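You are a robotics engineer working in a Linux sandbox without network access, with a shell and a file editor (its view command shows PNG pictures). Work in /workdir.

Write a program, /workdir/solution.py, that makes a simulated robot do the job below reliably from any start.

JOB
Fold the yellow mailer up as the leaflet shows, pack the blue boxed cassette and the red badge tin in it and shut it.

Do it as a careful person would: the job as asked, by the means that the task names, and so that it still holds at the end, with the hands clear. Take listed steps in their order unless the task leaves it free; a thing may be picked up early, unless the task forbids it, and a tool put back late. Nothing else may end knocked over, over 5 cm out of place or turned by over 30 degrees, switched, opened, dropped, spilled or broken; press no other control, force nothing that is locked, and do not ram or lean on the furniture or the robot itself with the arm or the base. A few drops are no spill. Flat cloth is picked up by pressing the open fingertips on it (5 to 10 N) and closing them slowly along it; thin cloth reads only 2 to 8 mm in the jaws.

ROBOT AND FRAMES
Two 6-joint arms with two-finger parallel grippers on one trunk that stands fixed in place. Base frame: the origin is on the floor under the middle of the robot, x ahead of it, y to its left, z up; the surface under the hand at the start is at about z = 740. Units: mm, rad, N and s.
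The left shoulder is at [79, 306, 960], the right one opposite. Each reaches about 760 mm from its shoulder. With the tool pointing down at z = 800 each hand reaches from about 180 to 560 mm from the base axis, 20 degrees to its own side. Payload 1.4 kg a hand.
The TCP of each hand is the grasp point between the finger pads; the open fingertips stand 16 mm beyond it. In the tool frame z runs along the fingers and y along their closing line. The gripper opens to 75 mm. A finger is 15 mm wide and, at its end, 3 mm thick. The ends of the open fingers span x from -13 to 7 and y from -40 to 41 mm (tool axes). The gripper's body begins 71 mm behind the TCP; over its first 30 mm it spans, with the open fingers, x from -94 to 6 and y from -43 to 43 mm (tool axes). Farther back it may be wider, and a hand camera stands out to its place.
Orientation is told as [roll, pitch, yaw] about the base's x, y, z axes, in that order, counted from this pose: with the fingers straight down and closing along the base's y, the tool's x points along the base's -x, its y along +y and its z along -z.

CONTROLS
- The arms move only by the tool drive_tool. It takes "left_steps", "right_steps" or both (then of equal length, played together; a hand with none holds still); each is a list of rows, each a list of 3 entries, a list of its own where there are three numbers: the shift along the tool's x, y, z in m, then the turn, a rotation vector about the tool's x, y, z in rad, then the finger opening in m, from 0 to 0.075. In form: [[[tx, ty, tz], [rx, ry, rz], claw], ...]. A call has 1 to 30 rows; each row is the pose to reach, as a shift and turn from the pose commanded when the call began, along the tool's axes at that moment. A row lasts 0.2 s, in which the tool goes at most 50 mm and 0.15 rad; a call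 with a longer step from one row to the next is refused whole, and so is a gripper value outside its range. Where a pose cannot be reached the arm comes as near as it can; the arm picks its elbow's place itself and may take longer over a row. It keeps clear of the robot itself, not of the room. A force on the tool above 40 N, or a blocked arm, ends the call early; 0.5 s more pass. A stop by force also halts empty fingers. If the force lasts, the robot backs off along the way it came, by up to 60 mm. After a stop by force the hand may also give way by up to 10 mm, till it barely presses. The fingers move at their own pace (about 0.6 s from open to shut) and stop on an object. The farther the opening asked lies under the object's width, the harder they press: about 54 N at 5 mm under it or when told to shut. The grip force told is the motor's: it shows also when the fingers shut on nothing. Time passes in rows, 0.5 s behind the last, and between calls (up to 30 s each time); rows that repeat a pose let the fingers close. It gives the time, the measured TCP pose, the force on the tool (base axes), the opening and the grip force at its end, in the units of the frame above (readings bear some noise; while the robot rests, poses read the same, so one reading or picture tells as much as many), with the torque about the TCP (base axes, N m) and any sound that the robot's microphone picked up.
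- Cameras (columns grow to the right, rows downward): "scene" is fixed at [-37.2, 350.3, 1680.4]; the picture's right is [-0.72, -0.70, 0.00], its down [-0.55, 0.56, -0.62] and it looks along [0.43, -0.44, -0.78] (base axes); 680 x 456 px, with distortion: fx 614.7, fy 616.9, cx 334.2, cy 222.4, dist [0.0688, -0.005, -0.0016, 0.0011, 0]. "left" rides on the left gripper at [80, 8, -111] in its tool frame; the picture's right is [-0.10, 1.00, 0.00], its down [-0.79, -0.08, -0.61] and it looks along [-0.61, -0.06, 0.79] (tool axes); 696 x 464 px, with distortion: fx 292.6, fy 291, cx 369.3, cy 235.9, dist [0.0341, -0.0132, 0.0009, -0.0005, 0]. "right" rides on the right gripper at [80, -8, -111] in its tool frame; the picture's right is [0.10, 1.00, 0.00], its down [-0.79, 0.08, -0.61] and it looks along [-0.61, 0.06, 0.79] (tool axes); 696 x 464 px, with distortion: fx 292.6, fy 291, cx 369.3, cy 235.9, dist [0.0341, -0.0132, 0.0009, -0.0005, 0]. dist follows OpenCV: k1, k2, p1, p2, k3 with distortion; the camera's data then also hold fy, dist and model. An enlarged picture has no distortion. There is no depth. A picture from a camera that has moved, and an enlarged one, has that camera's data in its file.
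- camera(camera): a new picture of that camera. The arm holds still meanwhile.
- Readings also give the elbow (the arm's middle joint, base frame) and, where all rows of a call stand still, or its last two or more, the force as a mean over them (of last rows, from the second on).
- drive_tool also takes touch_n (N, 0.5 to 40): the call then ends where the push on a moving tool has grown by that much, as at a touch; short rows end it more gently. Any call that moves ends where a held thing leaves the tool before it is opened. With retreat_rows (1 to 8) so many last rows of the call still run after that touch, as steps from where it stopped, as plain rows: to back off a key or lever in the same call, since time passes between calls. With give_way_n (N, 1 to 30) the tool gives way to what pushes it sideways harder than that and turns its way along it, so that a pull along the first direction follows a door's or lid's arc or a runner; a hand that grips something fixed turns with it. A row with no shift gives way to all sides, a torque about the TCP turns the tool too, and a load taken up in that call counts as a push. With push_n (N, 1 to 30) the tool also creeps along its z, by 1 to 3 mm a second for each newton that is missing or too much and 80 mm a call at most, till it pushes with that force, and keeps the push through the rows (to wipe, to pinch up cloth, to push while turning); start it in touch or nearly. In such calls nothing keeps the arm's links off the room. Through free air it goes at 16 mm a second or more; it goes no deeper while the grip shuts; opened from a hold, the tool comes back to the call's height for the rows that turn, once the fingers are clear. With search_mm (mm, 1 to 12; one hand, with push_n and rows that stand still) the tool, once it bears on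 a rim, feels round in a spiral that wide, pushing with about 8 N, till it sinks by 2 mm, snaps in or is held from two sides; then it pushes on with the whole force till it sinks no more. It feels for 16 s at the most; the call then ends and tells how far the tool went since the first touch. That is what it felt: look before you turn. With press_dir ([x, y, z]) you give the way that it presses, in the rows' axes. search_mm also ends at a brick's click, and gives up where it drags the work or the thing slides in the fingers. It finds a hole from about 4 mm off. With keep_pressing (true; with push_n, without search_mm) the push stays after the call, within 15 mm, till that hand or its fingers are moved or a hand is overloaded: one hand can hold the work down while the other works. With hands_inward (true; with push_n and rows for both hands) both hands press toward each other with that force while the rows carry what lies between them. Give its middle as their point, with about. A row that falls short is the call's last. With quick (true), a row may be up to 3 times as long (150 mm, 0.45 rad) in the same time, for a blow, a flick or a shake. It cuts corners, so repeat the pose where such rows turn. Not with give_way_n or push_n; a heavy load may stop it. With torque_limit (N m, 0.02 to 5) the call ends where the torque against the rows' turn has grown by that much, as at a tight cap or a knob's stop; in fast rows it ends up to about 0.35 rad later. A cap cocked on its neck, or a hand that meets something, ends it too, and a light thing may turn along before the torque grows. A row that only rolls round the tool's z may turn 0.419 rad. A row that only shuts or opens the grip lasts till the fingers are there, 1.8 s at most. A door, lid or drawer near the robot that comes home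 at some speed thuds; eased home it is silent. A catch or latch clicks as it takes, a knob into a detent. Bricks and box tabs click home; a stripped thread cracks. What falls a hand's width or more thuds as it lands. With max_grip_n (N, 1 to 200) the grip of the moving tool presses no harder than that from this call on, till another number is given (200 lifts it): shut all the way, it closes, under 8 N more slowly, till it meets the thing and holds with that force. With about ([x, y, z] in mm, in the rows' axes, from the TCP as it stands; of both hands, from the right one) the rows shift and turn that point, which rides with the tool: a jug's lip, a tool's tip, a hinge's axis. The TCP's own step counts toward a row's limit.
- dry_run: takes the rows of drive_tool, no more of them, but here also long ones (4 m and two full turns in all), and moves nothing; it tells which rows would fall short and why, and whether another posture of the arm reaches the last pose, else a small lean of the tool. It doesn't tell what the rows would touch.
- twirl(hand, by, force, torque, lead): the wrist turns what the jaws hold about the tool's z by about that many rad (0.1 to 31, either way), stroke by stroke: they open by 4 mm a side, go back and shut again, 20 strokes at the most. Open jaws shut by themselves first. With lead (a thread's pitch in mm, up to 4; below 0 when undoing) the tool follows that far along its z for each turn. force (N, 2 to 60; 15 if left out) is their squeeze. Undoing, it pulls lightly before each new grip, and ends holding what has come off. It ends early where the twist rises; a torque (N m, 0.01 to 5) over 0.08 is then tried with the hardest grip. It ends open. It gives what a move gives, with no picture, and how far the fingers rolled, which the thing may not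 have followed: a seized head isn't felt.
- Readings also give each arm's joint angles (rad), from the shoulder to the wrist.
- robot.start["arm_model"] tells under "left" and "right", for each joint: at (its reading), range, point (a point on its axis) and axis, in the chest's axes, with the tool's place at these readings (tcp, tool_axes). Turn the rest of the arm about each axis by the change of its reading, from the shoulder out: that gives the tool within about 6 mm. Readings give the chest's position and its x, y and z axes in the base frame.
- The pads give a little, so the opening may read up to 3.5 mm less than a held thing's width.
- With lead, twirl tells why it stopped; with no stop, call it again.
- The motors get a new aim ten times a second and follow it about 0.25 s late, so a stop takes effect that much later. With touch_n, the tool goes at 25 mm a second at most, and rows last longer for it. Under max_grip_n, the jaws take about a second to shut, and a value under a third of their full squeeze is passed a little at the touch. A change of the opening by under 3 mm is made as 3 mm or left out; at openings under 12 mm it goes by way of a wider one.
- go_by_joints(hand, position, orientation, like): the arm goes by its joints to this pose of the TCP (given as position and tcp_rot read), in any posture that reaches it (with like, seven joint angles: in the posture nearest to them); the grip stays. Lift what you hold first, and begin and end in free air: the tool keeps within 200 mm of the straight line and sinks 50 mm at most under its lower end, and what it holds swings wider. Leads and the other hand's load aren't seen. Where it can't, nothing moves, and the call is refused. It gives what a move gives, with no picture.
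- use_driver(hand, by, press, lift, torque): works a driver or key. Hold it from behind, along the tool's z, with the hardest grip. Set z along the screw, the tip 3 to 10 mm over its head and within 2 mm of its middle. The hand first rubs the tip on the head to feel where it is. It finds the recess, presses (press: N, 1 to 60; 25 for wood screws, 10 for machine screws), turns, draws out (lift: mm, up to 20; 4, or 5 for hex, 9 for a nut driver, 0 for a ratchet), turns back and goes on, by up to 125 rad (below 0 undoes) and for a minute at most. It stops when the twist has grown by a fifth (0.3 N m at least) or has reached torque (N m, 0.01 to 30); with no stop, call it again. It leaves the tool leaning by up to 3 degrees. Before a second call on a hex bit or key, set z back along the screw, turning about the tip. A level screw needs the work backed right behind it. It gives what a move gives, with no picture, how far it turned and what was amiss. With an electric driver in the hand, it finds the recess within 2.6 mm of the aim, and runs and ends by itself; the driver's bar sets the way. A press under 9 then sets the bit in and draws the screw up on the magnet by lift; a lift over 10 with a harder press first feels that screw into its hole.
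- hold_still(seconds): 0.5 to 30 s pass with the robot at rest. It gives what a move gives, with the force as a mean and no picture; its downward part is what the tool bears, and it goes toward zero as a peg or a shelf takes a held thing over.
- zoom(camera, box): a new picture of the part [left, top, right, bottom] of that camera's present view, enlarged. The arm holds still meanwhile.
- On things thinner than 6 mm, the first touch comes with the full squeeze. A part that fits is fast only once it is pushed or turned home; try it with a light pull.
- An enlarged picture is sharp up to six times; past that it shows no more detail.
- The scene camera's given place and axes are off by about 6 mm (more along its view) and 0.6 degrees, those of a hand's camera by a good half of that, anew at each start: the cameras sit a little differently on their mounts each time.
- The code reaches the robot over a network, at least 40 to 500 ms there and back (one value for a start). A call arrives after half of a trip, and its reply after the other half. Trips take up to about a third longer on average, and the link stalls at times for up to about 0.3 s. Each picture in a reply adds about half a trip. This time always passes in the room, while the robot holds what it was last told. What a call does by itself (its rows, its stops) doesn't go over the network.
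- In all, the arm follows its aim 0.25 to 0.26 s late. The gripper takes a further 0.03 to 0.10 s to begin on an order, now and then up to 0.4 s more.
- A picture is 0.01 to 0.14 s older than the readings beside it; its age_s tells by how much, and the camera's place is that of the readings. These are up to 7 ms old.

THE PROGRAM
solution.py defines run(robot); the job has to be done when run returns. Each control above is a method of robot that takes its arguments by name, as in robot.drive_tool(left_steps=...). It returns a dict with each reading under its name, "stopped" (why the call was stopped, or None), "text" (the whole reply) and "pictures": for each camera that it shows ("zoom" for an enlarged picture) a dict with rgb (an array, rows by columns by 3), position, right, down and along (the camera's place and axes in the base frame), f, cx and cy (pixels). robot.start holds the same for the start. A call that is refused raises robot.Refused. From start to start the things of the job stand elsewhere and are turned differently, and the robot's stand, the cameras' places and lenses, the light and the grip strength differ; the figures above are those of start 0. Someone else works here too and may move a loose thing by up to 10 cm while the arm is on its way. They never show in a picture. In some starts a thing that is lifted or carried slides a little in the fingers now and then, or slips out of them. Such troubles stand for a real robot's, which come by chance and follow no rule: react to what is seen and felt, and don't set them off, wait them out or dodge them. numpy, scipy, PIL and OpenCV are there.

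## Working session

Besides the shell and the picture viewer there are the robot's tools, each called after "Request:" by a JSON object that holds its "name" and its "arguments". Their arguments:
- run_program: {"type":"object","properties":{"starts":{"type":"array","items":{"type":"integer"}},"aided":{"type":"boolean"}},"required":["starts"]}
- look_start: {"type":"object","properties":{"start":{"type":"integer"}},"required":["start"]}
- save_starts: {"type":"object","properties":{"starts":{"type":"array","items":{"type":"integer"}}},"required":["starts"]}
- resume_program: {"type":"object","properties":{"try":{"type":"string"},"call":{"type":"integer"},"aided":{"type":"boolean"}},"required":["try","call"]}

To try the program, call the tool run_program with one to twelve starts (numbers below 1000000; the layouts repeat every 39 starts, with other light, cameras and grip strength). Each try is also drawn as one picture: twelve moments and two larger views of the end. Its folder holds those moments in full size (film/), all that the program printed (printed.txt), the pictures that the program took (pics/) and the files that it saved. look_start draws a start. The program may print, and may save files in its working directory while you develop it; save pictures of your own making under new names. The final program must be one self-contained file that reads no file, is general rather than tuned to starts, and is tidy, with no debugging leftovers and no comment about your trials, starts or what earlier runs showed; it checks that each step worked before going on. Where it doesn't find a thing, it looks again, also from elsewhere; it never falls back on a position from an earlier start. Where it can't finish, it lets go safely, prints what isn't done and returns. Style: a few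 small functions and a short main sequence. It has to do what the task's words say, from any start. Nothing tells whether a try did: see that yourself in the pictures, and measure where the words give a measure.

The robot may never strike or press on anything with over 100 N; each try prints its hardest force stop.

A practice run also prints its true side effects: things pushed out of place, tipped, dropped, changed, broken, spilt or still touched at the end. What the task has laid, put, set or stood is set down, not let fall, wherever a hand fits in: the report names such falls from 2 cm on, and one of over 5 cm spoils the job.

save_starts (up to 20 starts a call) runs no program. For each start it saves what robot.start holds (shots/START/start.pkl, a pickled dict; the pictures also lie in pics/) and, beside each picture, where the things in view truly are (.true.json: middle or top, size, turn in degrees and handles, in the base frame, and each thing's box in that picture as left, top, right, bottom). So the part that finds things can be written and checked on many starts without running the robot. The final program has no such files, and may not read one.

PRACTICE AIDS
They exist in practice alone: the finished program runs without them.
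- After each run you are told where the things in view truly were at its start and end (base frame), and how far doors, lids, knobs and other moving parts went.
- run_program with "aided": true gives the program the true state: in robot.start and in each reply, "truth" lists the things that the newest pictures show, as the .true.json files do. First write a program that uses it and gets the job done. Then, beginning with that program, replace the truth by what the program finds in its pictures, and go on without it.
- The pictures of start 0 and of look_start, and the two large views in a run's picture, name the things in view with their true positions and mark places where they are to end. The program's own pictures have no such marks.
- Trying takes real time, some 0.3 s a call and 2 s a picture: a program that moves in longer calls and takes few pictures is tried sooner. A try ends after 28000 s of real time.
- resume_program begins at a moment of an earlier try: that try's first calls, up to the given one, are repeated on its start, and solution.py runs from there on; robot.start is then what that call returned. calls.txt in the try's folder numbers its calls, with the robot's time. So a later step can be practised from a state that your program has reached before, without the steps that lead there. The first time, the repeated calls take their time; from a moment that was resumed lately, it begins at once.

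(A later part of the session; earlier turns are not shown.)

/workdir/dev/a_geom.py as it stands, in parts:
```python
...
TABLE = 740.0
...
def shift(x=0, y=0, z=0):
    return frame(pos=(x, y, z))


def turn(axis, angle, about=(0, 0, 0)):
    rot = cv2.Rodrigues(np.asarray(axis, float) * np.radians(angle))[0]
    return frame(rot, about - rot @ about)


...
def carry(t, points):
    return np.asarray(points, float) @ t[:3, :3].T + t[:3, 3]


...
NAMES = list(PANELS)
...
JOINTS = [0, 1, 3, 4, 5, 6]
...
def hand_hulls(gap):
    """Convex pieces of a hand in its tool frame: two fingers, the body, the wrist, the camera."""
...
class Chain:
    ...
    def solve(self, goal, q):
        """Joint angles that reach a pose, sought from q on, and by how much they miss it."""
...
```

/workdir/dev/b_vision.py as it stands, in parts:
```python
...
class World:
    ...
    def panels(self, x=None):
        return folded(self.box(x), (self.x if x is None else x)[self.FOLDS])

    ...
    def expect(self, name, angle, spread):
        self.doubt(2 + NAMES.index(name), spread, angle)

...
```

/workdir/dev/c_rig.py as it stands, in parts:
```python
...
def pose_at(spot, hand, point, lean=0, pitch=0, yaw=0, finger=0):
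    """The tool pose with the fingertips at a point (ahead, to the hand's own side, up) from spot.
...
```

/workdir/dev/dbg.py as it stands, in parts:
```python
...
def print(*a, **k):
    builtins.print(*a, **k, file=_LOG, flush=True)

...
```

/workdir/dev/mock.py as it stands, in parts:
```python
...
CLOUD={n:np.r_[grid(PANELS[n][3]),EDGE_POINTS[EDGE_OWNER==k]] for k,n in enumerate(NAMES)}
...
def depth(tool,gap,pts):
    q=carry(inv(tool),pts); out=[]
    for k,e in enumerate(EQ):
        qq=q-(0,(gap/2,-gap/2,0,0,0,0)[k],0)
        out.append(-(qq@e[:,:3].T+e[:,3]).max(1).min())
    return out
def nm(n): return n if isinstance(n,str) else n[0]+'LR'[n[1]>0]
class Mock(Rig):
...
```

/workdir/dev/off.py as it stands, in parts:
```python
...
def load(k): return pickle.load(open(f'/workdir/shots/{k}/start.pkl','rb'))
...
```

View /workdir/runs/049_start1/film.png

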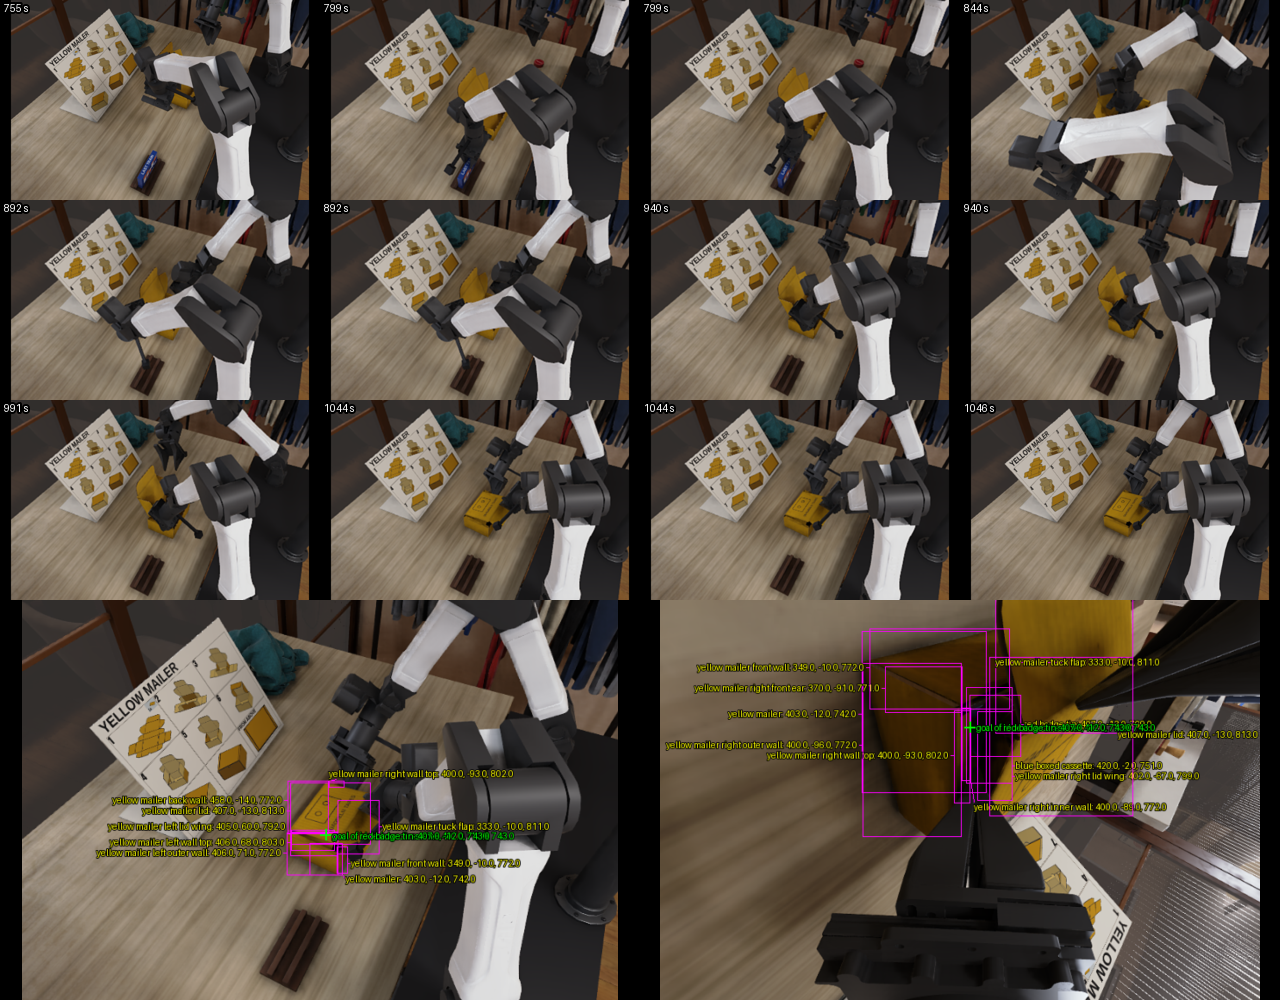

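```bash
cd /workdir && cat dev/d_fold.py
```

```text
# ---------------------------------------------------------------- basic handling

REACH_OF_TIP = 4.5
PIVOT = (0, 45, 0)


def behind(radius, angle):
    """Where a fingertip is, seen along a crease, that holds a panel at this angle."""
    return polar(radius, angle) + polar(REACH_OF_TIP, angle - 90)


def stand_back(rig, *hands, out=180, height=160):
    """Takes hands to where they are out of the way and see the mailer."""
    spot = shift(*rig.world.box()[:3, 3])
    rig.swing(**{h: (pose_at(spot, h, (-40, out, height), lean=30, pitch=height / 4 - 35), 75) for h in hands})


def survey(rig, *cameras, moved=(5, 5, 2), **_):
    rig.world.doubt(np.arange(3), moved)
    return rig.look(*cameras)


def raised(hand, pose, height):
    """A pose above another. The higher it is, the more it leans toward the shoulder: the wrist needs that."""
    tip = carry(pose, (0, 0, TIP))
    axis = np.cross(Z, (60, 300 * SIDE[hand], 0) - tip)
    return shift(z=height) @ turn(unit(axis), height * np.interp(np.linalg.norm(axis), (250, 350), (0, 0.14)), tip) @ pose


def come_down(rig, hand, pose, opening, height=90):
    """Brings a hand from above to just over a pose."""
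    rig.swing(**{hand: (raised(hand, pose, height), opening)})
    rig.move(speed=30, rest=2, **{hand: shift(z=8) @ pose})
    rig.settle(hand, shift(z=8) @ pose)


def bear_down(rig, hand, force, **options):
    """Presses the fingertips on flat card, which also tells their true height."""
    rig.press(hand, force, **options)
    rig.world.touched(hand, rig.joints[hand], rig.gaps[hand], TABLE + 2 * HALF_CARD - force / 20)


def hold_down(rig, hand, pose, opening, force=22, height=90):
    come_down(rig, hand, pose, opening, height)
    bear_down(rig, hand, force, keep_pressing=True)


def let_up(rig, *hands, height=100):
    rig.move(speed=35, rest=1, **{h: raised(h, rig.aim(h), height) for h in hands})
    for hand in hands:
        rig.rebase(hand)


def follow(rig, move, *hands):
    """Takes note of a move of the mailer and looks where it has got to."""
    box = move @ rig.world.box()
    rig.world.doubt(np.arange(3), (12, 12, 6), (*box[:2, 3], rotvec(box)[2]))
    stand_back(rig, *hands)
    survey(rig, *hands)


def touching(hand, point, back=0):
    """The pose with the fingertips at a point, as upright as the reach allows or, to push outward, tilted back."""
    lean = np.interp(-SIDE[hand] * point[1], (-100, 180), (12 * back, 34))
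    pitch = np.interp(point[0], (310, 370, 600), (10 * back, 30 * back, 32))
    return pose_at(shift(*point), hand, (0, 0, 0), lean=lean, pitch=pitch)


def shove(rig, hand, force, points, back=0):
    """Slides pressed fingertips through points, and then eases their sideways pull."""
    aim = carry(rig.aim(hand), (1.5, 0, TIP))
    for point in [*points, points[-1], points[-1]]:
        to_go = (point - rig.tip(hand)) * (1, 1, 0)
        if np.linalg.norm(to_go) > 6:
            aim = np.maximum(aim + to_go, (300, -600, 0))
            rig.press(hand, force, touching(hand, aim, back), rest=1, speed=20)
    rig.press(hand, 6, touching(hand, np.r_[rig.tip(hand)[:2], aim[2]], back), rest=1, keep_pressing=hand == 'left')


def plan_turn(box, pivot, by):
    """Where on the blank's rim the right fingertip turns it farthest about the pivot, and by how much."""
    rim = (EDGE_BEYOND < 0) & (EDGE_OWNER > 0)
    points = carry(box, EDGE_POINTS[rim] + 4 * EDGE_NORMALS[rim]) - HALF_CARD * Z
    radii = np.linalg.norm(points - pivot, axis=1)
    outward = (points - pivot) / radii[:, None]
    ways = np.sign(by) * np.cross(Z, outward)
    squareness = -np.sum(ways * (EDGE_NORMALS[rim] @ box[:3, :3].T), 1)

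    def on_card(ahead, out):
        return panel_at(carry(inv(box), points + ahead * ways + out * outward)) >= 0
    usable = (radii > 110) & (squareness > 0.45)
    for out in (-8, 0, 8):
        usable &= ~on_card(-12, out) & np.any([on_card(ahead, out) for ahead in (8, 16, 24, 32)], 0)
    angles = np.linspace(0, by, 19)
    x, y, _ = np.array([carry(turn(Z, a, pivot), points) for a in angles]).T
    within = (x > max(310, pivot[0] - 90)) & (y < pivot[1] - 55) & (np.hypot(x - 60, y + 300) < 560)
    steps = within.cumprod(1).sum(1) * usable
    best = np.argmax((steps - 1) * (radii + 300 * squareness))
    if steps[best] < 2:
        raise Failed('no edge of the blank can be pushed')
    return points[best], radii[best], angles[steps[best] - 1]


def turn_blank(rig, by):
    """Turns the flat blank about the left fingertips by pushing on its rim with the right ones."""
    pivot = rig.tip('left')
    point, radius, by = plan_turn(rig.world.box(), pivot, by)

    def place(angle, lead):
        return carry(turn(Z, angle + np.sign(by) * np.degrees(lead / radius), pivot), point)
    come_down(rig, 'right', touching('right', place(0, -12), by > 0), 0, 70)
    rig.press('right', 6)
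    rig.world.touched('right', rig.joints['right'], 0, TABLE - 0.3)
    print('turn', by, 'at', carry(inv(rig.world.box()), point))
    shove(rig, 'right', 6, [place(a, 9) for a in np.linspace(0, by, 2 + int(abs(by) / 18))[1:]], by > 0)
    let_up(rig, 'right', height=70)
    return turn(Z, by, pivot)


def drag_blank(rig, by):
    shove(rig, 'left', 10, [rig.tip('left') + by + 5 * unit(by)])
    return shift(*by)


def slide_blank(rig, goal):
    """Brings the flat blank to a place: the left hand drags it and is the pivot about which the right turns it."""
    stand_back(rig, 'right')
    hold_down(rig, 'left', touching('left', carry(rig.world.box(), PIVOT)), 0, 7)
    for _ in range(9):
        now = rig.world.box()
        off, by = carry(goal, PIVOT) - carry(now, PIVOT), rotvec(goal @ inv(now))[2]
        if np.linalg.norm(off) > 18:
            follow(rig, drag_blank(rig, off), 'right')
        elif abs(by) > 7:
            follow(rig, turn_blank(rig, by), 'right')
        else:
            return let_up(rig, 'left')
    raise Failed('the blank does not follow the fingers')


def turn_box(rig, goal):
    """Takes the mailer by its upright front wall to a new place."""
    now, tilt = rig.world.box(), 90 - rig.world.angle('front')
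    out, height = polar(42, 90 - tilt)
    grip = pose_at(now @ turn(Z, 180), 'right', (-35, -54 - out, height), lean=-tilt)
    stand_back(rig, 'left', out=350)
    come_down(rig, 'right', grip, 40, 200)
    rig.move(rest=6, max_grip_n=30, right=(grip, 0))
    by, middle = rotvec(goal @ inv(now))[2], now[:3, 3]
    moves = [shift(*(goal[:3, 3] - middle) * part + 2 * Z) @ turn(Z, by * part, middle) for part in np.linspace(0, 1, 7)]
    rig.move(speed=15, rest=1, right=[m @ grip for m in moves] + [goal @ inv(now) @ grip])
    rig.move(rest=3, right=(rig.aim('right'), 40))
    rig.move(right=raised('right', rig.aim('right'), 100))
    rig.world.doubt(2 + NAMES.index('front'), 2)
    follow(rig, goal @ inv(now), *HANDS)


def pinch_up(rig, name, ahead, roll=50):
    """Gives a flat flap a first bend: one fingertip presses inside its crease, the other lifts its edge."""
    hand, world = 'right', rig.world
    _, crease, axis, outline = PANELS[name]
    outward = np.cross(Z, axis)
    width = (outline @ outward[:2]).max() - crease @ outward

    def pinch(angle, opening):
        spot = rig.spot()
        inside = carry(inv(spot) @ world.box(), crease - 8 * outward)[1] * SIDE[hand]
        return pose_at(spot, hand, (ahead, inside, HALF_CARD), lean=-np.sign(inside) * angle,
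                       finger=-np.sign(inside) * opening / 2)
    rig.swing(**{hand: (raised(hand, pinch(-2.4, 75), 60), 75)})
    survey(rig, hand, moved=(2, 2, 0.5))
    come_down(rig, hand, pinch(-2.4, 75), 75, 25)
    lag = rig.aim(hand) @ inv(pinch(-2.4, 75))
    rig.press(hand, 20, rest=8)
    rig.move(rest=8, max_grip_n=14, **{hand: (lag @ pinch(-2.4, width + 8), width - 12)})
    rig.press(hand, 20, [lag @ pinch(a, width + 8) for a in (-1.8, -1.2, -0.6, 0, 0.5, 1, 2, 3, 5, 8)], rest=0)
    rig.press(hand, 20, [lag @ pinch(a, width + 6) for a in np.linspace(14, roll, 7)], rest=0)
    rig.move(rest=3, **{hand: (shift(z=10) @ lag @ pinch(roll, 75), 75)})
    rig.move(**{hand: [shift(z=45) @ lag @ pinch(roll / 2, 75), raised(hand, lag @ pinch(0, 75), 80)]})
    rig.rebase(hand)
    world.expect(name, max(20, world.angle(name)), 10)
    survey(rig, hand)


def lift_flap(rig, name, ahead):
    for _ in range(4):
        pinch_up(rig, name, ahead)
        if rig.world.angle(name) > 18:
            return
    raise Failed(f'the {name} flap does not come up')


# ---------------------------------------------------------------- front and back walls

def bend_wall(rig, name, hand, angle):
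    """Pushes the front or the back wall over to an angle while the other hand holds the base down."""
    world, holder = rig.world, OTHER[hand]
    stand_back(rig, *HANDS, height=160 if name == 'back' else 240)
    if name == 'back':
        hold_down(rig, holder, pose_at(rig.spot(), holder, (-30, 18, 0), lean=25), 0, 18)
    else:
        come_down(rig, holder, pose_at(rig.spot(), holder, (-30, -12, 30)), 0, 210)
        rig.move(rest=1, **{holder: pose_at(rig.spot(), holder, (-30, 15, 8))})
        bear_down(rig, holder, 18, keep_pressing=True)
    survey(rig, hand, moved=(8, 8, 2))
    spot, now = rig.spot(), world.angle(name)

    def tip(place):
        return pose_at(spot, hand, (-30, 54 + place[0], place[1]), lean=50)

    def push(*places, speed=14):
        rig.move(speed=speed, rest=1, **{hand: [tip(p) for p in places]})

    def begin_at(place):
        rig.swing(**{hand: (raised(hand, tip(np.add(place, (20, 0))), 50), 0)})
        rig.move(**{hand: tip(place)})
        rig.settle(hand, tip(place))
    if name == 'front':
        begin_at((72, 11) if now < 45 else behind(50, now - 25))
        push((50, 11) if now < 45 else behind(50, now), behind(48, max(now, 40)))
    else:
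        begin_at((235, 9))
        if now < 20:
            arc = [polar(r, a) for r, a in ((178, 32), (176, 50), (173, 70), (170, 95))]
            push((205, 9), (198, 45), (172, 50), *arc)
            push(*arc[::-1], (200, 70), (200, 14), speed=30)
        push((100, 14), behind(50, 35), behind(50, 60))
    push(*[behind(50, a) for a in np.linspace(80, angle, 6)])
    rig.settle(hand, tip(behind(50, angle)), gain=1)
    rig.wait(20)
    watch(rig, 'bent', hand)
    push(*[behind(50, a) for a in np.linspace(angle, 65, 6)[1:]], (90, 50), speed=20)
    world.expect(name, 0.67 * angle - 12, 6)
    for side in (1, -1):
        world.expect((name + ' ear', side), -15, 12)
    if name == 'back':
        world.expect('lid', -12, 10)
        world.doubt(2 + NAMES.index('tuck'), 8)
    else:
        rig.move(**{holder: pose_at(spot, holder, (-30, -12, 40))})
    let_up(rig, holder, height=100 if name == 'back' else 200)
    stand_back(rig, *HANDS, height=240)
    survey(rig, *HANDS)


def set_crease(rig, name, bend, angle, wanted):
    """Bends a crease further and further till it stays within the wanted angles by itself."""
    for _ in range(4):
        bend(angle)
        rest = rig.world.angle(name)
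        if rest > wanted[0]:
            return
        if rest > 45:
            angle = min(angle + (np.mean(wanted) - rest) / 0.7, 175)
    raise Failed(f'the {name} does not stay up')


# ---------------------------------------------------------------- ears and side walls

EAR = [3, 22, 50, 70, 135]
MAILER_SIDE = {'left': -1, 'right': 1}


def hold_base(rig, hand):
    hold_down(rig, hand, pose_at(rig.spot(), hand, (-20, 8, 0), lean=25, pitch=15), 0, 18, 100)


def release_base(rig, hand):
    let_up(rig, hand, height=100)
    rig.move(speed=40, **{hand: shift(y=130 * SIDE[hand]) @ rig.aim(hand)})
    stand_back(rig, hand)


def bend_ear(rig, hand, wall, angle):
    """Turns an ear in to an angle with the closed fingers."""
    spot, end = rig.spot(), 1 if wall == 'back' else -1
    name = (wall + ' ear', MAILER_SIDE[hand])

    def tip(radius, turned, height=20):
        out, inward = behind(radius, turned)
        swung = np.interp(turned, EAR[3:], (0, 1)) * (end > 0)
        return pose_at(spot, hand, (end * (56 - inward), 80 + out, height), lean=47 - EAR[0] * swung,
                       pitch=EAR[1] * (end > 0) * (1 - swung), yaw=-EAR[2] * swung)
    first = rig.world.angle(name) - 35
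    rig.swing(**{hand: (shift(y=SIDE[hand] * 70) @ tip(45, first, 70), 0)})
    rig.move(**{hand: tip(45, first, 11)})
    rig.move(speed=12, rest=1, **{hand: [tip(np.interp(a, (20, 70), (42, 38)), a, np.interp(a, (20, 70), (11, 20)))
                                         for a in np.linspace(first + 20, angle, 9)]})
    rig.settle(hand, tip(38, angle), gain=1)
    rig.wait(12)
    watch(rig, 'bent', hand)
    rig.move(speed=14, **{hand: [tip(34, 135, 24), tip(30, 110, 32), tip(30, 85, 40), tip(30, 60, 48),
                                 shift(y=SIDE[hand] * 60) @ tip(45, 50, 80)]})
    rig.world.expect(name, 0.63 * angle - 10, 12)
    rig.world.doubt(2 + NAMES.index(wall), 3)
    stand_back(rig, hand)
    survey(rig, hand, moved=(3, 3, 2))


def hold_ears(rig, hand):
    """Nips the ears of one side and slides down them, which draws the back and the front wall upright."""
    starts = [pose_at(rig.spot(), hand, (ahead, 80, height), pitch=22) for ahead, height in ((18, 22), (-14, 18), (0, 14))]
    come_down(rig, hand, shift(z=-8) @ starts[0], 60, 110)
    lag = rig.aim(hand) @ inv(starts[0])
    for k, start in enumerate(starts):
        if k:
            rig.move(rest=2, **{hand: (rig.aim(hand), 24)})
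            rig.move(speed=12, rest=1, **{hand: lag @ start})
        rig.move(rest=7, max_grip_n=15, **{hand: (lag @ start, 0)})
        watch(rig, 'nipped', hand)
        rig.move(speed=4, rest=2, **{hand: shift(z=TABLE - 4 - carry(start, (0, 0, TIP))[2]) @ lag @ start})
        watch(rig, 'slid', hand)
    rig.press(hand, 15, keep_pressing=True)
    for name in ('front', 'back', ('front ear', MAILER_SIDE[hand]), ('back ear', MAILER_SIDE[hand])):
        rig.world.expect(name, 91, 3)
    survey(rig, OTHER[hand], moved=(5, 5, 2))


# The inner fingertip's distance from the middle and its height; the hand's lean, pitch and opening.
LIFT = [(220, 9, 45, 8, 0), (176, 9, 50, 8, 0), (166, 30, 48, 8, 0), (146, 53, 45, 15, 0), (122, 70, 45, 22, 38),
        (90, 78, 45, 25, 38), (57, 72, 45, 25, 39)]
ROLL = [(57, 47, 45, 25, 39), (55, 32, 30, 25, 34), (53, 16, 14, 25, 33), (52, 0, 2, 25, 33),
        (69, 11, 0, 25, 16), (76, 8, 0, 25, 8.5), (76, -2, 0, 25, 8.5)]


def roll_side(rig, hand, loosen=False):
    """Lifts a side strip and rolls it over the ears: the inner finger folds, the outer one backs the wall."""
    spot, side, holder = rig.spot(), MAILER_SIDE[hand], OTHER[hand]
    lift, roll = ([(pose_at(spot, hand, (-2, out, height), lean=lean, pitch=pitch, finger=-opening / 2), opening)
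                   for out, height, lean, pitch, opening in rows] for rows in (LIFT, ROLL))
    rig.swing(**{hand: (raised(hand, lift[0][0], 80), 0)})
    rig.move(**{hand: lift[0]})
    rig.settle(hand, lift[0][0])
    rig.move(speed=10, **{hand: lift[1:4]})
    watch(rig, 'lifted', hand)
    rig.move(speed=8, rest=1, **{hand: lift[4:]})
    watch(rig, 'up', hand)
    if loosen:
        rig.press(holder, 15, (rig.aim(holder), 16), rest=4, keep_pressing=True)
    rig.move(speed=6, rest=1, **{hand: roll[0]})
    rig.press(hand, 12, rest=59)
    watch(rig, 'creased', hand)
    rig.rebase(hand)
    rig.move(speed=6, rest=1, **{hand: roll[1:4]})
    watch(rig, 'down', hand)
    rig.move(speed=2, rest=6, max_grip_n=200, **{hand: roll[4:]})
    watch(rig, 'squeezed', hand)
    if rig.gaps[hand] > 11:
        raise Failed('jammed')
    wall = rig.tip(hand)
    rig.move(rest=3, **{hand: (rig.aim(hand), 30)})
    watch(rig, 'open', hand)
    top = shift(*wall[:2], TABLE + 66) @ frame(spot[:3, :3]) @ pose_at(np.eye(4), hand, (0, 0, 0), pitch=25)
    rig.move(rest=3, **{hand: [shift(z=22) @ top, (shift(z=22) @ top, 0)]})
    rig.move(rest=1, **{hand: shift(z=6) @ top})
    rig.settle(hand, shift(z=6) @ top, within=1.5)
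    rig.press(hand, 20, rest=10)
    watch(rig, 'pressed', hand)
    if rig.tip(hand)[2] < TABLE + 55:
        raise Failed('sprung')
    let_up(rig, hand, height=50)
    for name in ('outer', 'top', 'inner', 'front ear', 'back ear'):
        rig.world.expect((name, side), 90, 2)
    for name in ('front', 'back'):
        rig.world.expect(name, 88, 2)
    stand_back(rig, hand)
    survey(rig, hand, moved=(4, 4, 2))


def hold_wall(rig, hand):
    """Holds the box by a finished side wall."""
    pose = pose_at(rig.spot(), hand, (-24, 80, 22), pitch=28)
    come_down(rig, hand, pose, 32, 75)
    rig.move(rest=6, max_grip_n=40, **{hand: (rig.aim(hand), 0)})
    rig.press(hand, 10, keep_pressing=True)
    survey(rig, OTHER[hand], moved=(4, 4, 2))


def release_wall(rig, hand):
    rig.move(rest=3, **{hand: (rig.aim(hand), 32)})
    let_up(rig, hand, height=75)
    stand_back(rig, hand)


def lying(x, y, yaw):
    return shift(x, y, TABLE + HALF_CARD) @ turn(Z, yaw)


def prepare(rig, ahead, limit):
    middle = min(-110, limit - 375)
    slide_blank(rig, lying(ahead - 45, middle, -90))
    stand_back(rig, 'left', out=400)
    for side in (1, -1):
        lift_flap(rig, ('inner', side), 0)
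    slide_blank(rig, lying(ahead, middle + 45, 180))
    stand_back(rig, 'left', out=300)
    lift_flap(rig, 'front', -35)
    lift_flap(rig, 'tuck', -10)


def raise_walls(rig):
    for name, hand in (('back', 'right'), ('front', 'left')):
        set_crease(rig, name, lambda angle: bend_wall(rig, name, hand, angle), 152, (80, 90))


def fold_ears(rig, hand):
    for wall in ('front', 'back'):
        set_crease(rig, (wall + ' ear', MAILER_SIDE[hand]), lambda angle: bend_ear(rig, hand, wall, angle), 155, (55, 90))


def fold_sides(rig):
    hold_base(rig, 'right')
    fold_ears(rig, 'left')
    release_base(rig, 'right')
    hold_base(rig, 'left')
    fold_ears(rig, 'right')
    release_base(rig, 'left')
    roll_sides(rig)


def roll_sides(rig):
    hold_ears(rig, 'left')
    roll_side(rig, 'right', True)
    let_up(rig, 'left', height=100)
    stand_back(rig, 'left')
    hold_wall(rig, 'right')
    roll_side(rig, 'left')
    release_wall(rig, 'right')
```

```bash
cd /workdir && cat dev/a_geom.py dev/mock.py /tmp/t5.py
```

```text
import cv2
import numpy as np
from scipy.ndimage import map_coordinates
from scipy.optimize import minimize
from scipy.spatial.transform import Rotation

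X, Y, Z = np.eye(3)
TABLE = 740.0
HALF_CARD = 1.4


class Failed(Exception):
    """A step could not be done."""


# ---------------------------------------------------------------- frames (4 x 4; mm, degrees)

def unit(v):
    return np.asarray(v, float) / np.linalg.norm(v)


def frame(rot=None, pos=(0, 0, 0)):
    t = np.eye(4)
    t[:3, :3] = np.eye(3) if rot is None else rot
    t[:3, 3] = pos
    return t


def shift(x=0, y=0, z=0):
    return frame(pos=(x, y, z))


def turn(axis, angle, about=(0, 0, 0)):
    rot = cv2.Rodrigues(np.asarray(axis, float) * np.radians(angle))[0]
    return frame(rot, about - rot @ about)


def twist(v):
    """The small move given by a shift (mm) and a rotation vector (degrees)."""
    return frame(cv2.Rodrigues(np.radians(v[3:]))[0], v[:3])


def inv(t):
    return frame(t[:3, :3].T, -t[:3, :3].T @ t[:3, 3])


def carry(t, points):
    return np.asarray(points, float) @ t[:3, :3].T + t[:3, 3]


def rotvec(t):
    return Rotation.from_matrix(t[:3, :3]).as_rotvec(degrees=True)


def apart(a, b):
    """Distance and angle between two frames."""
    return np.linalg.norm(a[:3, 3] - b[:3, 3]), np.linalg.norm(rotvec(inv(a) @ b))


def block(xs, ys, zs):
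    return np.array([(x, y, z) for x in xs for y in ys for z in zs], float)


def polar(radius, angle):
    return radius * np.array([np.cos(np.radians(angle)), np.sin(np.radians(angle))])


def between(a, b, part):
    d = inv(a) @ b
    return a @ twist(np.r_[d[:3, 3], rotvec(d)] * part)


# ---------------------------------------------------------------- the mailer's die cut

def mirrored(half):
    return half + [(-x, y) for x, y in half[::-1] if x]


def die_cut():
    """Panel name -> parent, point on its crease, the crease's axis, outline in the flat blank.

    The blank's x runs along the box to its right, y toward the lid. Outlines run anticlockwise.
    """
    notch = [(11, -115.5), (10, -111), (7.7, -107.6), (4.4, -105.3), (0, -104.4)][::-1]
    panels = {
        'base': (None, (0, 0), X, mirrored([(83.2, -54), (83.2, 54)])),
        'front': ('base', (0, -54), -X, mirrored(notch + [(80, -115.5), (80, -54)])),
        'back': ('base', (0, 54), X, mirrored([(80, 54), (80, 114.8)])),
        'lid': ('back', (0, 114.8), X, mirrored([(72, 114.8), (72, 219.5)])),
        'tuck': ('lid', (0, 219.5), X, mirrored([(68, 219.5), (68, 250), (66.5, 260.2), (62, 268),
                                                 (56.4, 272), (50, 274.5), (42, 275.2)]))}
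    ear = [(80, 58), (126.3, 58), (130, 62), (130, 97.8), (105, 112), (80, 113.3)]
    wing = [(72, 117.5), (81, 119), (88.6, 122), (98, 128.2), (109.2, 139.6), (121.5, 156.8),
            (124.6, 162.3), (124.5, 195), (72, 213.4)]
    sides = {'front ear': ('front', 80, [(x, -y) for x, y in ear[::-1]]),
             'back ear': ('back', 80, ear),
             'wing': ('lid', 72, wing),
             'outer': ('base', 83.2, [(83.2, -55.6), (144.4, -55.6), (144.4, 55.6), (83.2, 55.6)]),
             'top': ('outer', 144.4, [(144.4, -52), (151, -52), (151, 52), (144.4, 52)]),
             'inner': ('top', 151, [(151, -51.8), (210.5, -48.6), (210.5, 48.6), (151, 51.8)])}
    for s in (1, -1):
        for name, (parent, x, outline) in sides.items():
            panels[name, s] = ((parent, s) if parent in sides else parent, (s * x, 0), -s * Y,
                               [(s * u, v) for u, v in outline[::s]])
    return {name: (parent, np.array([*point, 0.0]), axis, np.array(outline, float))
            for name, (parent, point, axis, outline) in panels.items()}


PANELS = die_cut()
NAMES = list(PANELS)
SLOTS = [np.array([(x - 2.7, y - 11.6), (x - 2.7, y + 11.6), (x + 2.7, y + 11.6), (x + 2.7, y - 11.6)])
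         for x in (-77, 77) for y in (-28.5, 28.5)]


def panel_map():
    """Which panel lies where in the flat blank: 2 cells a millimetre, -1 for none."""
    cells = np.full((1200, 1200), -1, np.int16)
    for k, (*_, outline) in enumerate(PANELS.values()):
        cv2.fillPoly(cells, [np.round(outline * 2 + 600).astype(np.int32)], k)
    return cells


PANEL_MAP = panel_map()


def panel_at(points):
    cell = np.clip(np.nan_to_num(points[..., :2]) * 2 + 600.5, 0, 1199).astype(int)
    return PANEL_MAP[cell[..., 1], cell[..., 0]]


CARD_POINTS = np.array([(x, y, 0.0) for x in range(-203, 210, 14) for y in range(-108, 275, 14)])
CARD_POINTS = CARD_POINTS[panel_at(CARD_POINTS) >= 0]


def edge_samples():
    """Points along the panels' edges, their outward normals, their panels, and the panels beyond."""
    found = []
    outlines = [(k, p[3]) for k, p in enumerate(PANELS.values())] + [(0, slot) for slot in SLOTS]
    for k, outline in outlines:
        for a, b in zip(outline, np.roll(outline, -1, 0)):
            count = int(np.linalg.norm(b - a) / 5 + 0.3)
            normal = unit([b[1] - a[1], a[0] - b[0], 0])
            found += [(np.r_[a + (b - a) * (i + 0.5) / count, 0], normal, k) for i in range(count)]
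    points, normals, owner = map(np.array, zip(*found))
    beyond = panel_at(points + normals)
    return points, normals, owner, np.where(beyond == owner, -1, beyond)


EDGE_POINTS, EDGE_NORMALS, EDGE_OWNER, EDGE_BEYOND = edge_samples()


def folded(base, angles):
    """Each panel's frame, which takes points of the flat blank to where they are now."""
    frames = {'base': base}
    for name, angle in zip(NAMES[1:], angles):
        parent, point, axis, _ = PANELS[name]
        frames[name] = frames[parent] @ turn(axis, angle, point)
    return frames


# ---------------------------------------------------------------- arms

TOOL_DOWN = np.diag([-1.0, 1.0, -1.0])
JOINTS = [0, 1, 3, 4, 5, 6]
TIP = 15.5


def read_pose(reply, hand):
    rot = Rotation.from_euler('xyz', reply[hand + '_tcp_rot']).as_matrix() @ TOOL_DOWN
    return frame(rot, reply[hand + '_position'])


def hand_hulls(gap):
    """Convex pieces of a hand in its tool frame: two fingers, the body, the wrist, the camera."""
    finger = np.array([(7, 0, 16), (7, 3, 16), (-4, 0, 16), (-4, 3, 16), (7, 0, -71), (7, 25, -71),
                       (7, 25, -58), (-78, 0, -58), (-78, 25, -58), (-95, 0, -71), (-95, 25, -71)], float)
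    return [(finger + (0, gap / 2, 0)) * (1, s, 1) for s in (1, -1)] + [
        block((-95, 7), (-45, 45), (-101, -61)), block((-76, -12), (-32, 32), (-260, -101)),
        block((62, 102), (-24, 24), (-135, -95)), block((-12, 70), (-12, 12), (-135, -112))]


class Chain:
    """One arm's kinematics; angles in degrees."""

    def __init__(self, model, chest):
        self.zero = np.degrees(model['at'])[JOINTS]
        self.limits = np.degrees(model['range'])[JOINTS].T
        self.points = np.array(model['point'])[JOINTS] + chest
        self.axes = np.array([unit(model['axis'][j]) for j in JOINTS])
        rot = Rotation.from_matrix(np.transpose(model['tool_axes'])).as_matrix()
        self.tool = frame(rot, np.add(model['tcp'], chest))

    def links(self, q):
        frames = [np.eye(4)]
        for axis, angle, point in zip(self.axes, q - self.zero, self.points):
            frames.append(frames[-1] @ turn(axis, angle, point))
        return frames[1:]

    def pose(self, q):
        return self.links(q)[-1] @ self.tool

    def solve(self, goal, q):
        """Joint angles that reach a pose, sought from q on, and by how much they miss it."""
        for _ in range(40):
            links = self.links(q)
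            now = links[-1] @ self.tool
            error = np.r_[(goal[:3, 3] - now[:3, 3]) / 4, rotvec(goal @ inv(now))]
            if abs(error).max() < 0.005:
                break
            axes = np.array([t[:3, :3] @ a for t, a in zip(links, self.axes)])
            arms = now[:3, 3] - np.array([carry(t, p) for t, p in zip(links, self.points)])
            jac = np.hstack([np.radians(np.cross(axes, arms)) / 4, axes]).T
            step = np.linalg.solve(jac.T @ jac + 1e-3 * np.eye(6), jac.T @ error)
            q = np.clip(q + step * min(1, 25 / abs(step).max()), *self.limits)
        return q, abs(error).max()
"""offline: perfect robot, reports reach and clearance per calling function"""
import inspect, collections
from scipy.spatial import ConvexHull
exec(open('/workdir/dev/off.py').read())
import os
for f in ('d_fold','e_pack'):
    if os.path.exists(f'/workdir/dev/{f}.py'): exec(open(f'/workdir/dev/{f}.py').read())
def watch(*a,**k): pass
def grid(outline):
    lo,hi=outline.min(0),outline.max(0)
    g=np.stack(np.meshgrid(np.arange(lo[0],hi[0],6),np.arange(lo[1],hi[1],6)),-1).reshape(-1,2)
    g=g[[cv2.pointPolygonTest(outline.astype(np.float32),tuple(p),False)>=0 for p in g]]
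    return np.c_[g,0*g[:,0]]
CLOUD={n:np.r_[grid(PANELS[n][3]),EDGE_POINTS[EDGE_OWNER==k]] for k,n in enumerate(NAMES)}
PIECES=['finger','finger','body','wrist','camera','stalk']
EQ=[ConvexHull(p).equations for p in hand_hulls(0)]
def surface(p):
    w=np.random.RandomState(0).dirichlet(np.ones(len(p))*.15,150); return np.r_[p,w@p]
def depth(tool,gap,pts):
    q=carry(inv(tool),pts); out=[]
    for k,e in enumerate(EQ):
        qq=q-(0,(gap/2,-gap/2,0,0,0,0)[k],0)
        out.append(-(qq@e[:,:3].T+e[:,3]).max(1).min())
    return out
def nm(n): return n if isinstance(n,str) else n[0]+'LR'[n[1]>0]
class Mock(Rig):
    def __init__(self,start,box,stand=None):
        self.world=World(start); self.note(start); self.command=dict(self.joints); self.opening={h:75. for h in HANDS}
        self.world.x[:3]=box; self.found=collections.OrderedDict(); self.rows=0; self.pics=0; self.hit=True; self.carrying=False; self.places={}
        self.obst={} if stand is None else {'cassette':np.array([(stand[0]+a,stand[1]+b,818) for a in (-9,9) for b in range(-55,56,5)]),'stand':np.array([(stand[0]+a,stand[1]+b,760) for a in range(-35,36,10) for b in range(-65,66,10)])}
    def where(self):
        st=[f for f in inspect.stack(0) if f.filename=='<string>' and f.function not in ('where','move','swing','play','settle','press','<lambda>','<dictcomp>','<module>','set_crease')]
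        return '<'.join(f'{f.function}:{f.lineno}' for f in st[:2])
    def put(self,w,k,v): d=self.found.setdefault(w,{}); d[k]=max(d.get(k,-1e9),v)
    def play(self,tracks,**o):
        w=self.where(); W=self.world
        obst={nm(n):carry(t,CLOUD[n]) for n,t in W.panels().items() if n!='base'}|self.obst
        n=len(next(iter(tracks.values()))); self.rows+=n+2.5*np.ceil(n/30)+2
        for i in range(n):
            for h,t in tracks.items():
                d,a=apart(W.chains[h].pose(self.command[h]),W.chains[h].pose(t[i][0]))
                if d>50 or a>8.5: self.put(w,'STEP',max(d,a))
                self.command[h],self.opening[h]=t[i]
            self.joints=dict(self.command); self.gaps=dict(self.opening)
            for h in tracks:
                ch=W.chains[h]; q=self.joints[h]; m=np.minimum(q-ch.limits[0],ch.limits[1]-q)
                if m.min()<8: self.put(w,f'{h[0]}:J{JOINTS[m.argmin()]+1}',-m.min())
                if q[2]>self.ELBOW[1] or q[2]<self.ELBOW[0]: self.put(w,f'{h[0]}:elbow',q[2])
                if not self.hit: continue
                T=self.pose(h); g=self.gaps[h]
                for k,p in enumerate(hand_hulls(g)):
                    z=carry(T,p[4:] if k<2 else p)[:,2].min()-TABLE
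                    if z<8: self.put(w,f'{h[0]}:{PIECES[k]}/table',-z)
                for k,p in enumerate(hand_hulls(g)):
                    q=carry(T,surface(p)); q=q[(q[:,2]<905)&(q[:,2]>790)&(abs(q[:,1])<470)]
                    if len(q) and q[:,0].min()<185: self.put(w,f'{h[0]}:{PIECES[k]}/shelf',185-q[:,0].min())
                O=OTHER[h]; other={'hand':np.concatenate([carry(self.pose(O),surface(p)) for p in hand_hulls(self.gaps[O])])} if np.linalg.norm(T[:3,3]-self.pose(O)[:3,3])<330 else {}
                for name,pts in (obst|other).items():
                    for k,d in enumerate(depth(T,g,pts)):
                        if d>(-10 if name in('hand','cassette','stand') else -3): self.put(w,f'{h[0]}:{PIECES[k]}/{name}',d)
    ELBOW=(-1e9,1e9)
    def wait(self,t): self.rows+=5*t
    def rebase(self,h): self.rows+=6
    def look(self,*c):
        self.pics+=len(c); W=self.world
        if W.angle('front ear' and ('front ear',-1))>50 and W.angle(('outer',1))<5 and not hasattr(self,'sag'):
            self.sag=1; W.expect('back',73,1); W.expect('lid',-25,1); W.expect('front',76,1)
        return {}
    def report(self,least=0,only=None):
        for w,d in self.found.items():
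            t=' '.join(f'{k}={v:.0f}' for k,v in d.items() if (v>least or ':J' in k or 'cass' in k) and not (only and k[0]!=only and '/' in k))
            if t: print(w,t)
        self.found.clear(); print('time',self.rows*.2,'pics',self.pics)
World.touched=lambda *a: None

def seek(rig,name):
    hand=PICKER[name]; x,y=rig.places[name][:2,3]
    rig.swing(**{hand: (raised(hand, pose_at(shift(max(x - 25, 300), y, TABLE), hand, (0, 0, 0)), 135), 75)})
    return 'upright',rig.places[name]
_grasp=grasp
def grasp(*a): _grasp(*a); return True
exec(open('/workdir/dev/mock.py').read())
for stand,tin,last in (((346,243),(313,-442),-162),((552,429),(472,-410),-55)):
    r=Mock(load(1),(390,last,-90)); W=r.world; r.sag=1
    for n in NAMES[1:]: W.expect(n,{'lid':-25,'tuck':22}.get(n,0 if n[0]=='wing' else 90),1)
    r.places={'cassette':shift(*stand,TABLE),'tin':shift(*tin,TABLE)}
    try:
        stand_back(r,*HANDS); hold_wall(r,'right'); carry_box(r,lying(374,0,-90))
        pack_cassette(r); pack_tin(r); fold_wings(r)
        if 'shut_lid' in globals(): shut_lid(r)
    except Failed as e: print('FAILED',e)
    r.report(0)
```

```bash
cd /workdir
cat > /tmp/t6.py <<'E'
exec(open('/workdir/dev/mock.py').read())
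r=Mock(load(1),(380,0,-90)); W=r.world
for n in NAMES[1:]: W.expect(n,{'lid':-32,'tuck':22}.get(n,90),1)
spot=r.spot()
obst={nm(n):carry(t,CLOUD[n]) for n,t in W.panels().items() if n!='base'}
def rep(h,T,g=0):
    ch=W.chains[h]; q,miss=ch.solve(T,ch.zero)
    m=np.minimum(q-ch.limits[0],ch.limits[1]-q)
    tab=min(carry(T,p[4:] if k<2 else p)[:,2].min()-TABLE for k,p in enumerate(hand_hulls(g)))
    far=max(carry(T,p)[:,0].max() for p in hand_hulls(g)); near=min(carry(T,p)[:,0].min() for p in hand_hulls(g))
    d={n:max(depth(T,g,p)) for n,p in obst.items()}
    w=max((n for n in d if n!='back'),key=d.get)
    return miss,m.min(),JOINTS[m.argmin()]+1,tab,far,near,w,d[w],d['back'],q
print('backstop')
for y in (15,35):
  for yaw in (0,30,60,90):
    for lean in (35,45,55):
      for ahead in (10,20,30,40):
        T=spot@shift(62,-y,18)@turn(Y,ahead)@turn(X,lean)@pose_at(np.eye(4),'right',(0,0,0),yaw=yaw)
        o=rep('right',T)
        if o[0]<.1 and o[1]>5 and o[3]>8 and o[7]<-2: print(y,yaw,lean,ahead,np.round(o[1:6]),o[6],np.round(o[7:9]))
print('pusher')
for yaw in (120,135,150,165):
  for tilt in (25,35):
   for lean in (0,15):
    s=''
    for p in ((110,205),(40,160),(-58,80)):
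        T=spot@shift(p[0],-20,p[1])@turn(Y,-tilt)@turn(X,-lean)@pose_at(np.eye(4),'left',(0,0,0),yaw=yaw)
        o=rep('left',T); s+=f' | {o[0]:.0f} J{o[2]} {o[1]:.0f} near {o[5]:.0f}'
    print(yaw,tilt,lean,s)
E
python3 /tmp/t6.py
```

```text
backstop
35 30 55 30 [ 28.   6.  11. 598. 376.] lid [-4. -3.]
35 60 55 40 [ 10.   5.  13. 621. 389.] lid [-7. -3.]
pusher
120 25 0  | 0 J5 21 near 313 | 0 J5 37 near 243 | 0 J5 54 near 145
120 25 15  | 0 J7 37 near 312 | 0 J7 43 near 242 | 0 J7 54 near 144
120 35 0  | 0 J5 39 near 278 | 0 J7 49 near 208 | 0 J6 56 near 110
120 35 15  | 0 J7 35 near 275 | 0 J7 41 near 205 | 0 J4 50 near 107
135 25 0  | 0 J5 25 near 303 | 0 J7 34 near 233 | 0 J7 47 near 135
135 25 15  | 0 J7 22 near 304 | 0 J7 28 near 234 | 0 J7 39 near 136
135 35 0  | 0 J7 27 near 269 | 0 J7 35 near 199 | 0 J7 49 near 101
135 35 15  | 0 J7 20 near 269 | 0 J7 26 near 199 | 0 J7 39 near 101
150 25 0  | 0 J7 12 near 298 | 0 J7 19 near 228 | 0 J7 32 near 130
150 25 15  | 0 J7 6 near 301 | 0 J7 13 near 231 | 0 J7 25 near 133
150 35 0  | 0 J7 12 near 264 | 0 J7 19 near 194 | 0 J7 34 near 96
150 35 15  | 0 J7 4 near 268 | 0 J7 11 near 198 | 0 J7 24 near 100
165 25 0  | 3 J7 0 near 298 | 0 J7 4 near 228 | 0 J7 17 near 130
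165 25 15  | 8 J7 0 near 303 | 3 J7 0 near 233 | 0 J7 9 near 135
165 35 0  | 3 J7 0 near 264 | 0 J7 4 near 194 | 0 J7 19 near 96
165 35 15  | 9 J7 0 near 271 | 4 J7 0 near 201 | 0 J7 8 near 103
```

```bash
cd /workdir && python3 - <<'E'
s=open('/tmp/t6.py').read().split("print('backstop')")[0].replace('-32','-28')
exec(s)
for y in (35,45):
  for yaw in (0,15,30,45,60):
    for lean in (45,52,60):
      for ahead in (10,20,30,40):
        T=spot@shift(62,-y,22)@turn(Y,ahead)@turn(X,lean)@pose_at(np.eye(4),'right',(0,0,0),yaw=yaw)
        o=rep('right',T)
        if o[0]<.1 and o[1]>10 and o[3]>10 and o[7]<-2: print(y,yaw,lean,ahead,np.round(o[1:6]),o[6],np.round(o[7:9]),np.round(o[9]))
E
```

```text
35 0 45 20 [ 35.   5.  11. 589. 368.] wingR [-5. -3.] [16. 69. 61. 53. 42. 23.]
35 15 60 10 [ 29.   6.  22. 553. 349.] wingR [-2. -2.] [14. 60. 85. 20. 31. 14.]
35 30 60 20 [ 26.   6.  19. 570. 359.] wingR [-5. -2.] [15. 65. 75. 34. 28.  0.]
35 30 60 30 [ 24.   6.  10. 588. 371.] lid [-8. -2.] [14. 73. 61. 51. 26. -1.]
35 45 60 20 [ 26.   6.  21. 571. 362.] wingR [-3. -3.] [ 15.  62.  77.  33.  28. -14.]
35 45 60 30 [ 24.   6.  16. 592. 370.] wingR [-7. -2.] [ 15.  71.  63.  50.  26. -14.]
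35 45 60 40 [ 19.   5.  11. 608. 380.] lid [-11.  -2.] [ 14.  82.  43.  69.  23. -16.]
35 60 60 30 [ 24.   6.  12. 591. 376.] wingR [-5. -2.] [ 15.  68.  66.  48.  26. -28.]
35 60 60 40 [ 21.   5.  11. 610. 381.] wingR [-10.  -3.] [ 15.  79.  47.  67.  23. -30.]
45 0 45 20 [ 34.   5.  11. 589. 368.] outerR [-6. -3.] [15. 69. 62. 54. 42. 22.]
45 0 52 10 [ 36.   6.  18. 556. 352.] outerR [-3. -2.] [14. 60. 81. 31. 38. 23.]
45 15 52 10 [ 36.   6.  34. 555. 352.] wingR [-3. -2.] [15. 59. 81. 31. 38.  9.]
45 15 52 20 [ 33.   6.  18. 576. 367.] lid [-6. -3.] [14. 67. 67. 47. 35.  9.]
45 15 60 10 [ 28.   6.  22. 553. 349.] outerR [-4. -2.] [13. 60. 85. 22. 30. 11.]
45 30 52 20 [ 33.   6.  31. 581. 364.] wingR [-5. -2.] [15. 65. 68. 46. 35. -5.]
45 30 52 30 [ 23.   5.  17. 603. 379.] lid [-8. -3.] [15. 76. 49. 65. 33. -6.]
45 30 60 20 [ 26.   6.  19. 570. 359.] outerR [-6. -2.] [13. 65. 75. 37. 28. -2.]
45 30 60 30 [ 24.   6.  10. 588. 371.] outerR [-10.  -2.] [13. 73. 60. 53. 26. -3.]
45 45 52 30 [ 24.   5.  26. 607. 378.] wingR [-8. -2.] [ 15.  74.  51.  64.  33. -20.]
45 45 60 30 [ 24.   6.  16. 592. 370.] outerR [-7. -2.] [ 14.  71.  62.  52.  26. -17.]
45 45 60 40 [ 16.   5.  11. 608. 380.] outerR [-13.  -2.] [ 13.  82.  42.  72.  24. -19.]
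45 60 52 30 [ 26.   5.  27. 605. 385.] wingR [-5. -3.] [ 16.  71.  55.  62.  33. -34.]
45 60 60 30 [ 24.   6.  12. 591. 376.] outerR [-4. -2.] [ 14.  68.  65.  51.  26. -31.]
45 60 60 40 [ 18.   5.  11. 610. 381.] outerR [-9. -2.] [ 14.  79.  46.  70.  23. -33.]
```

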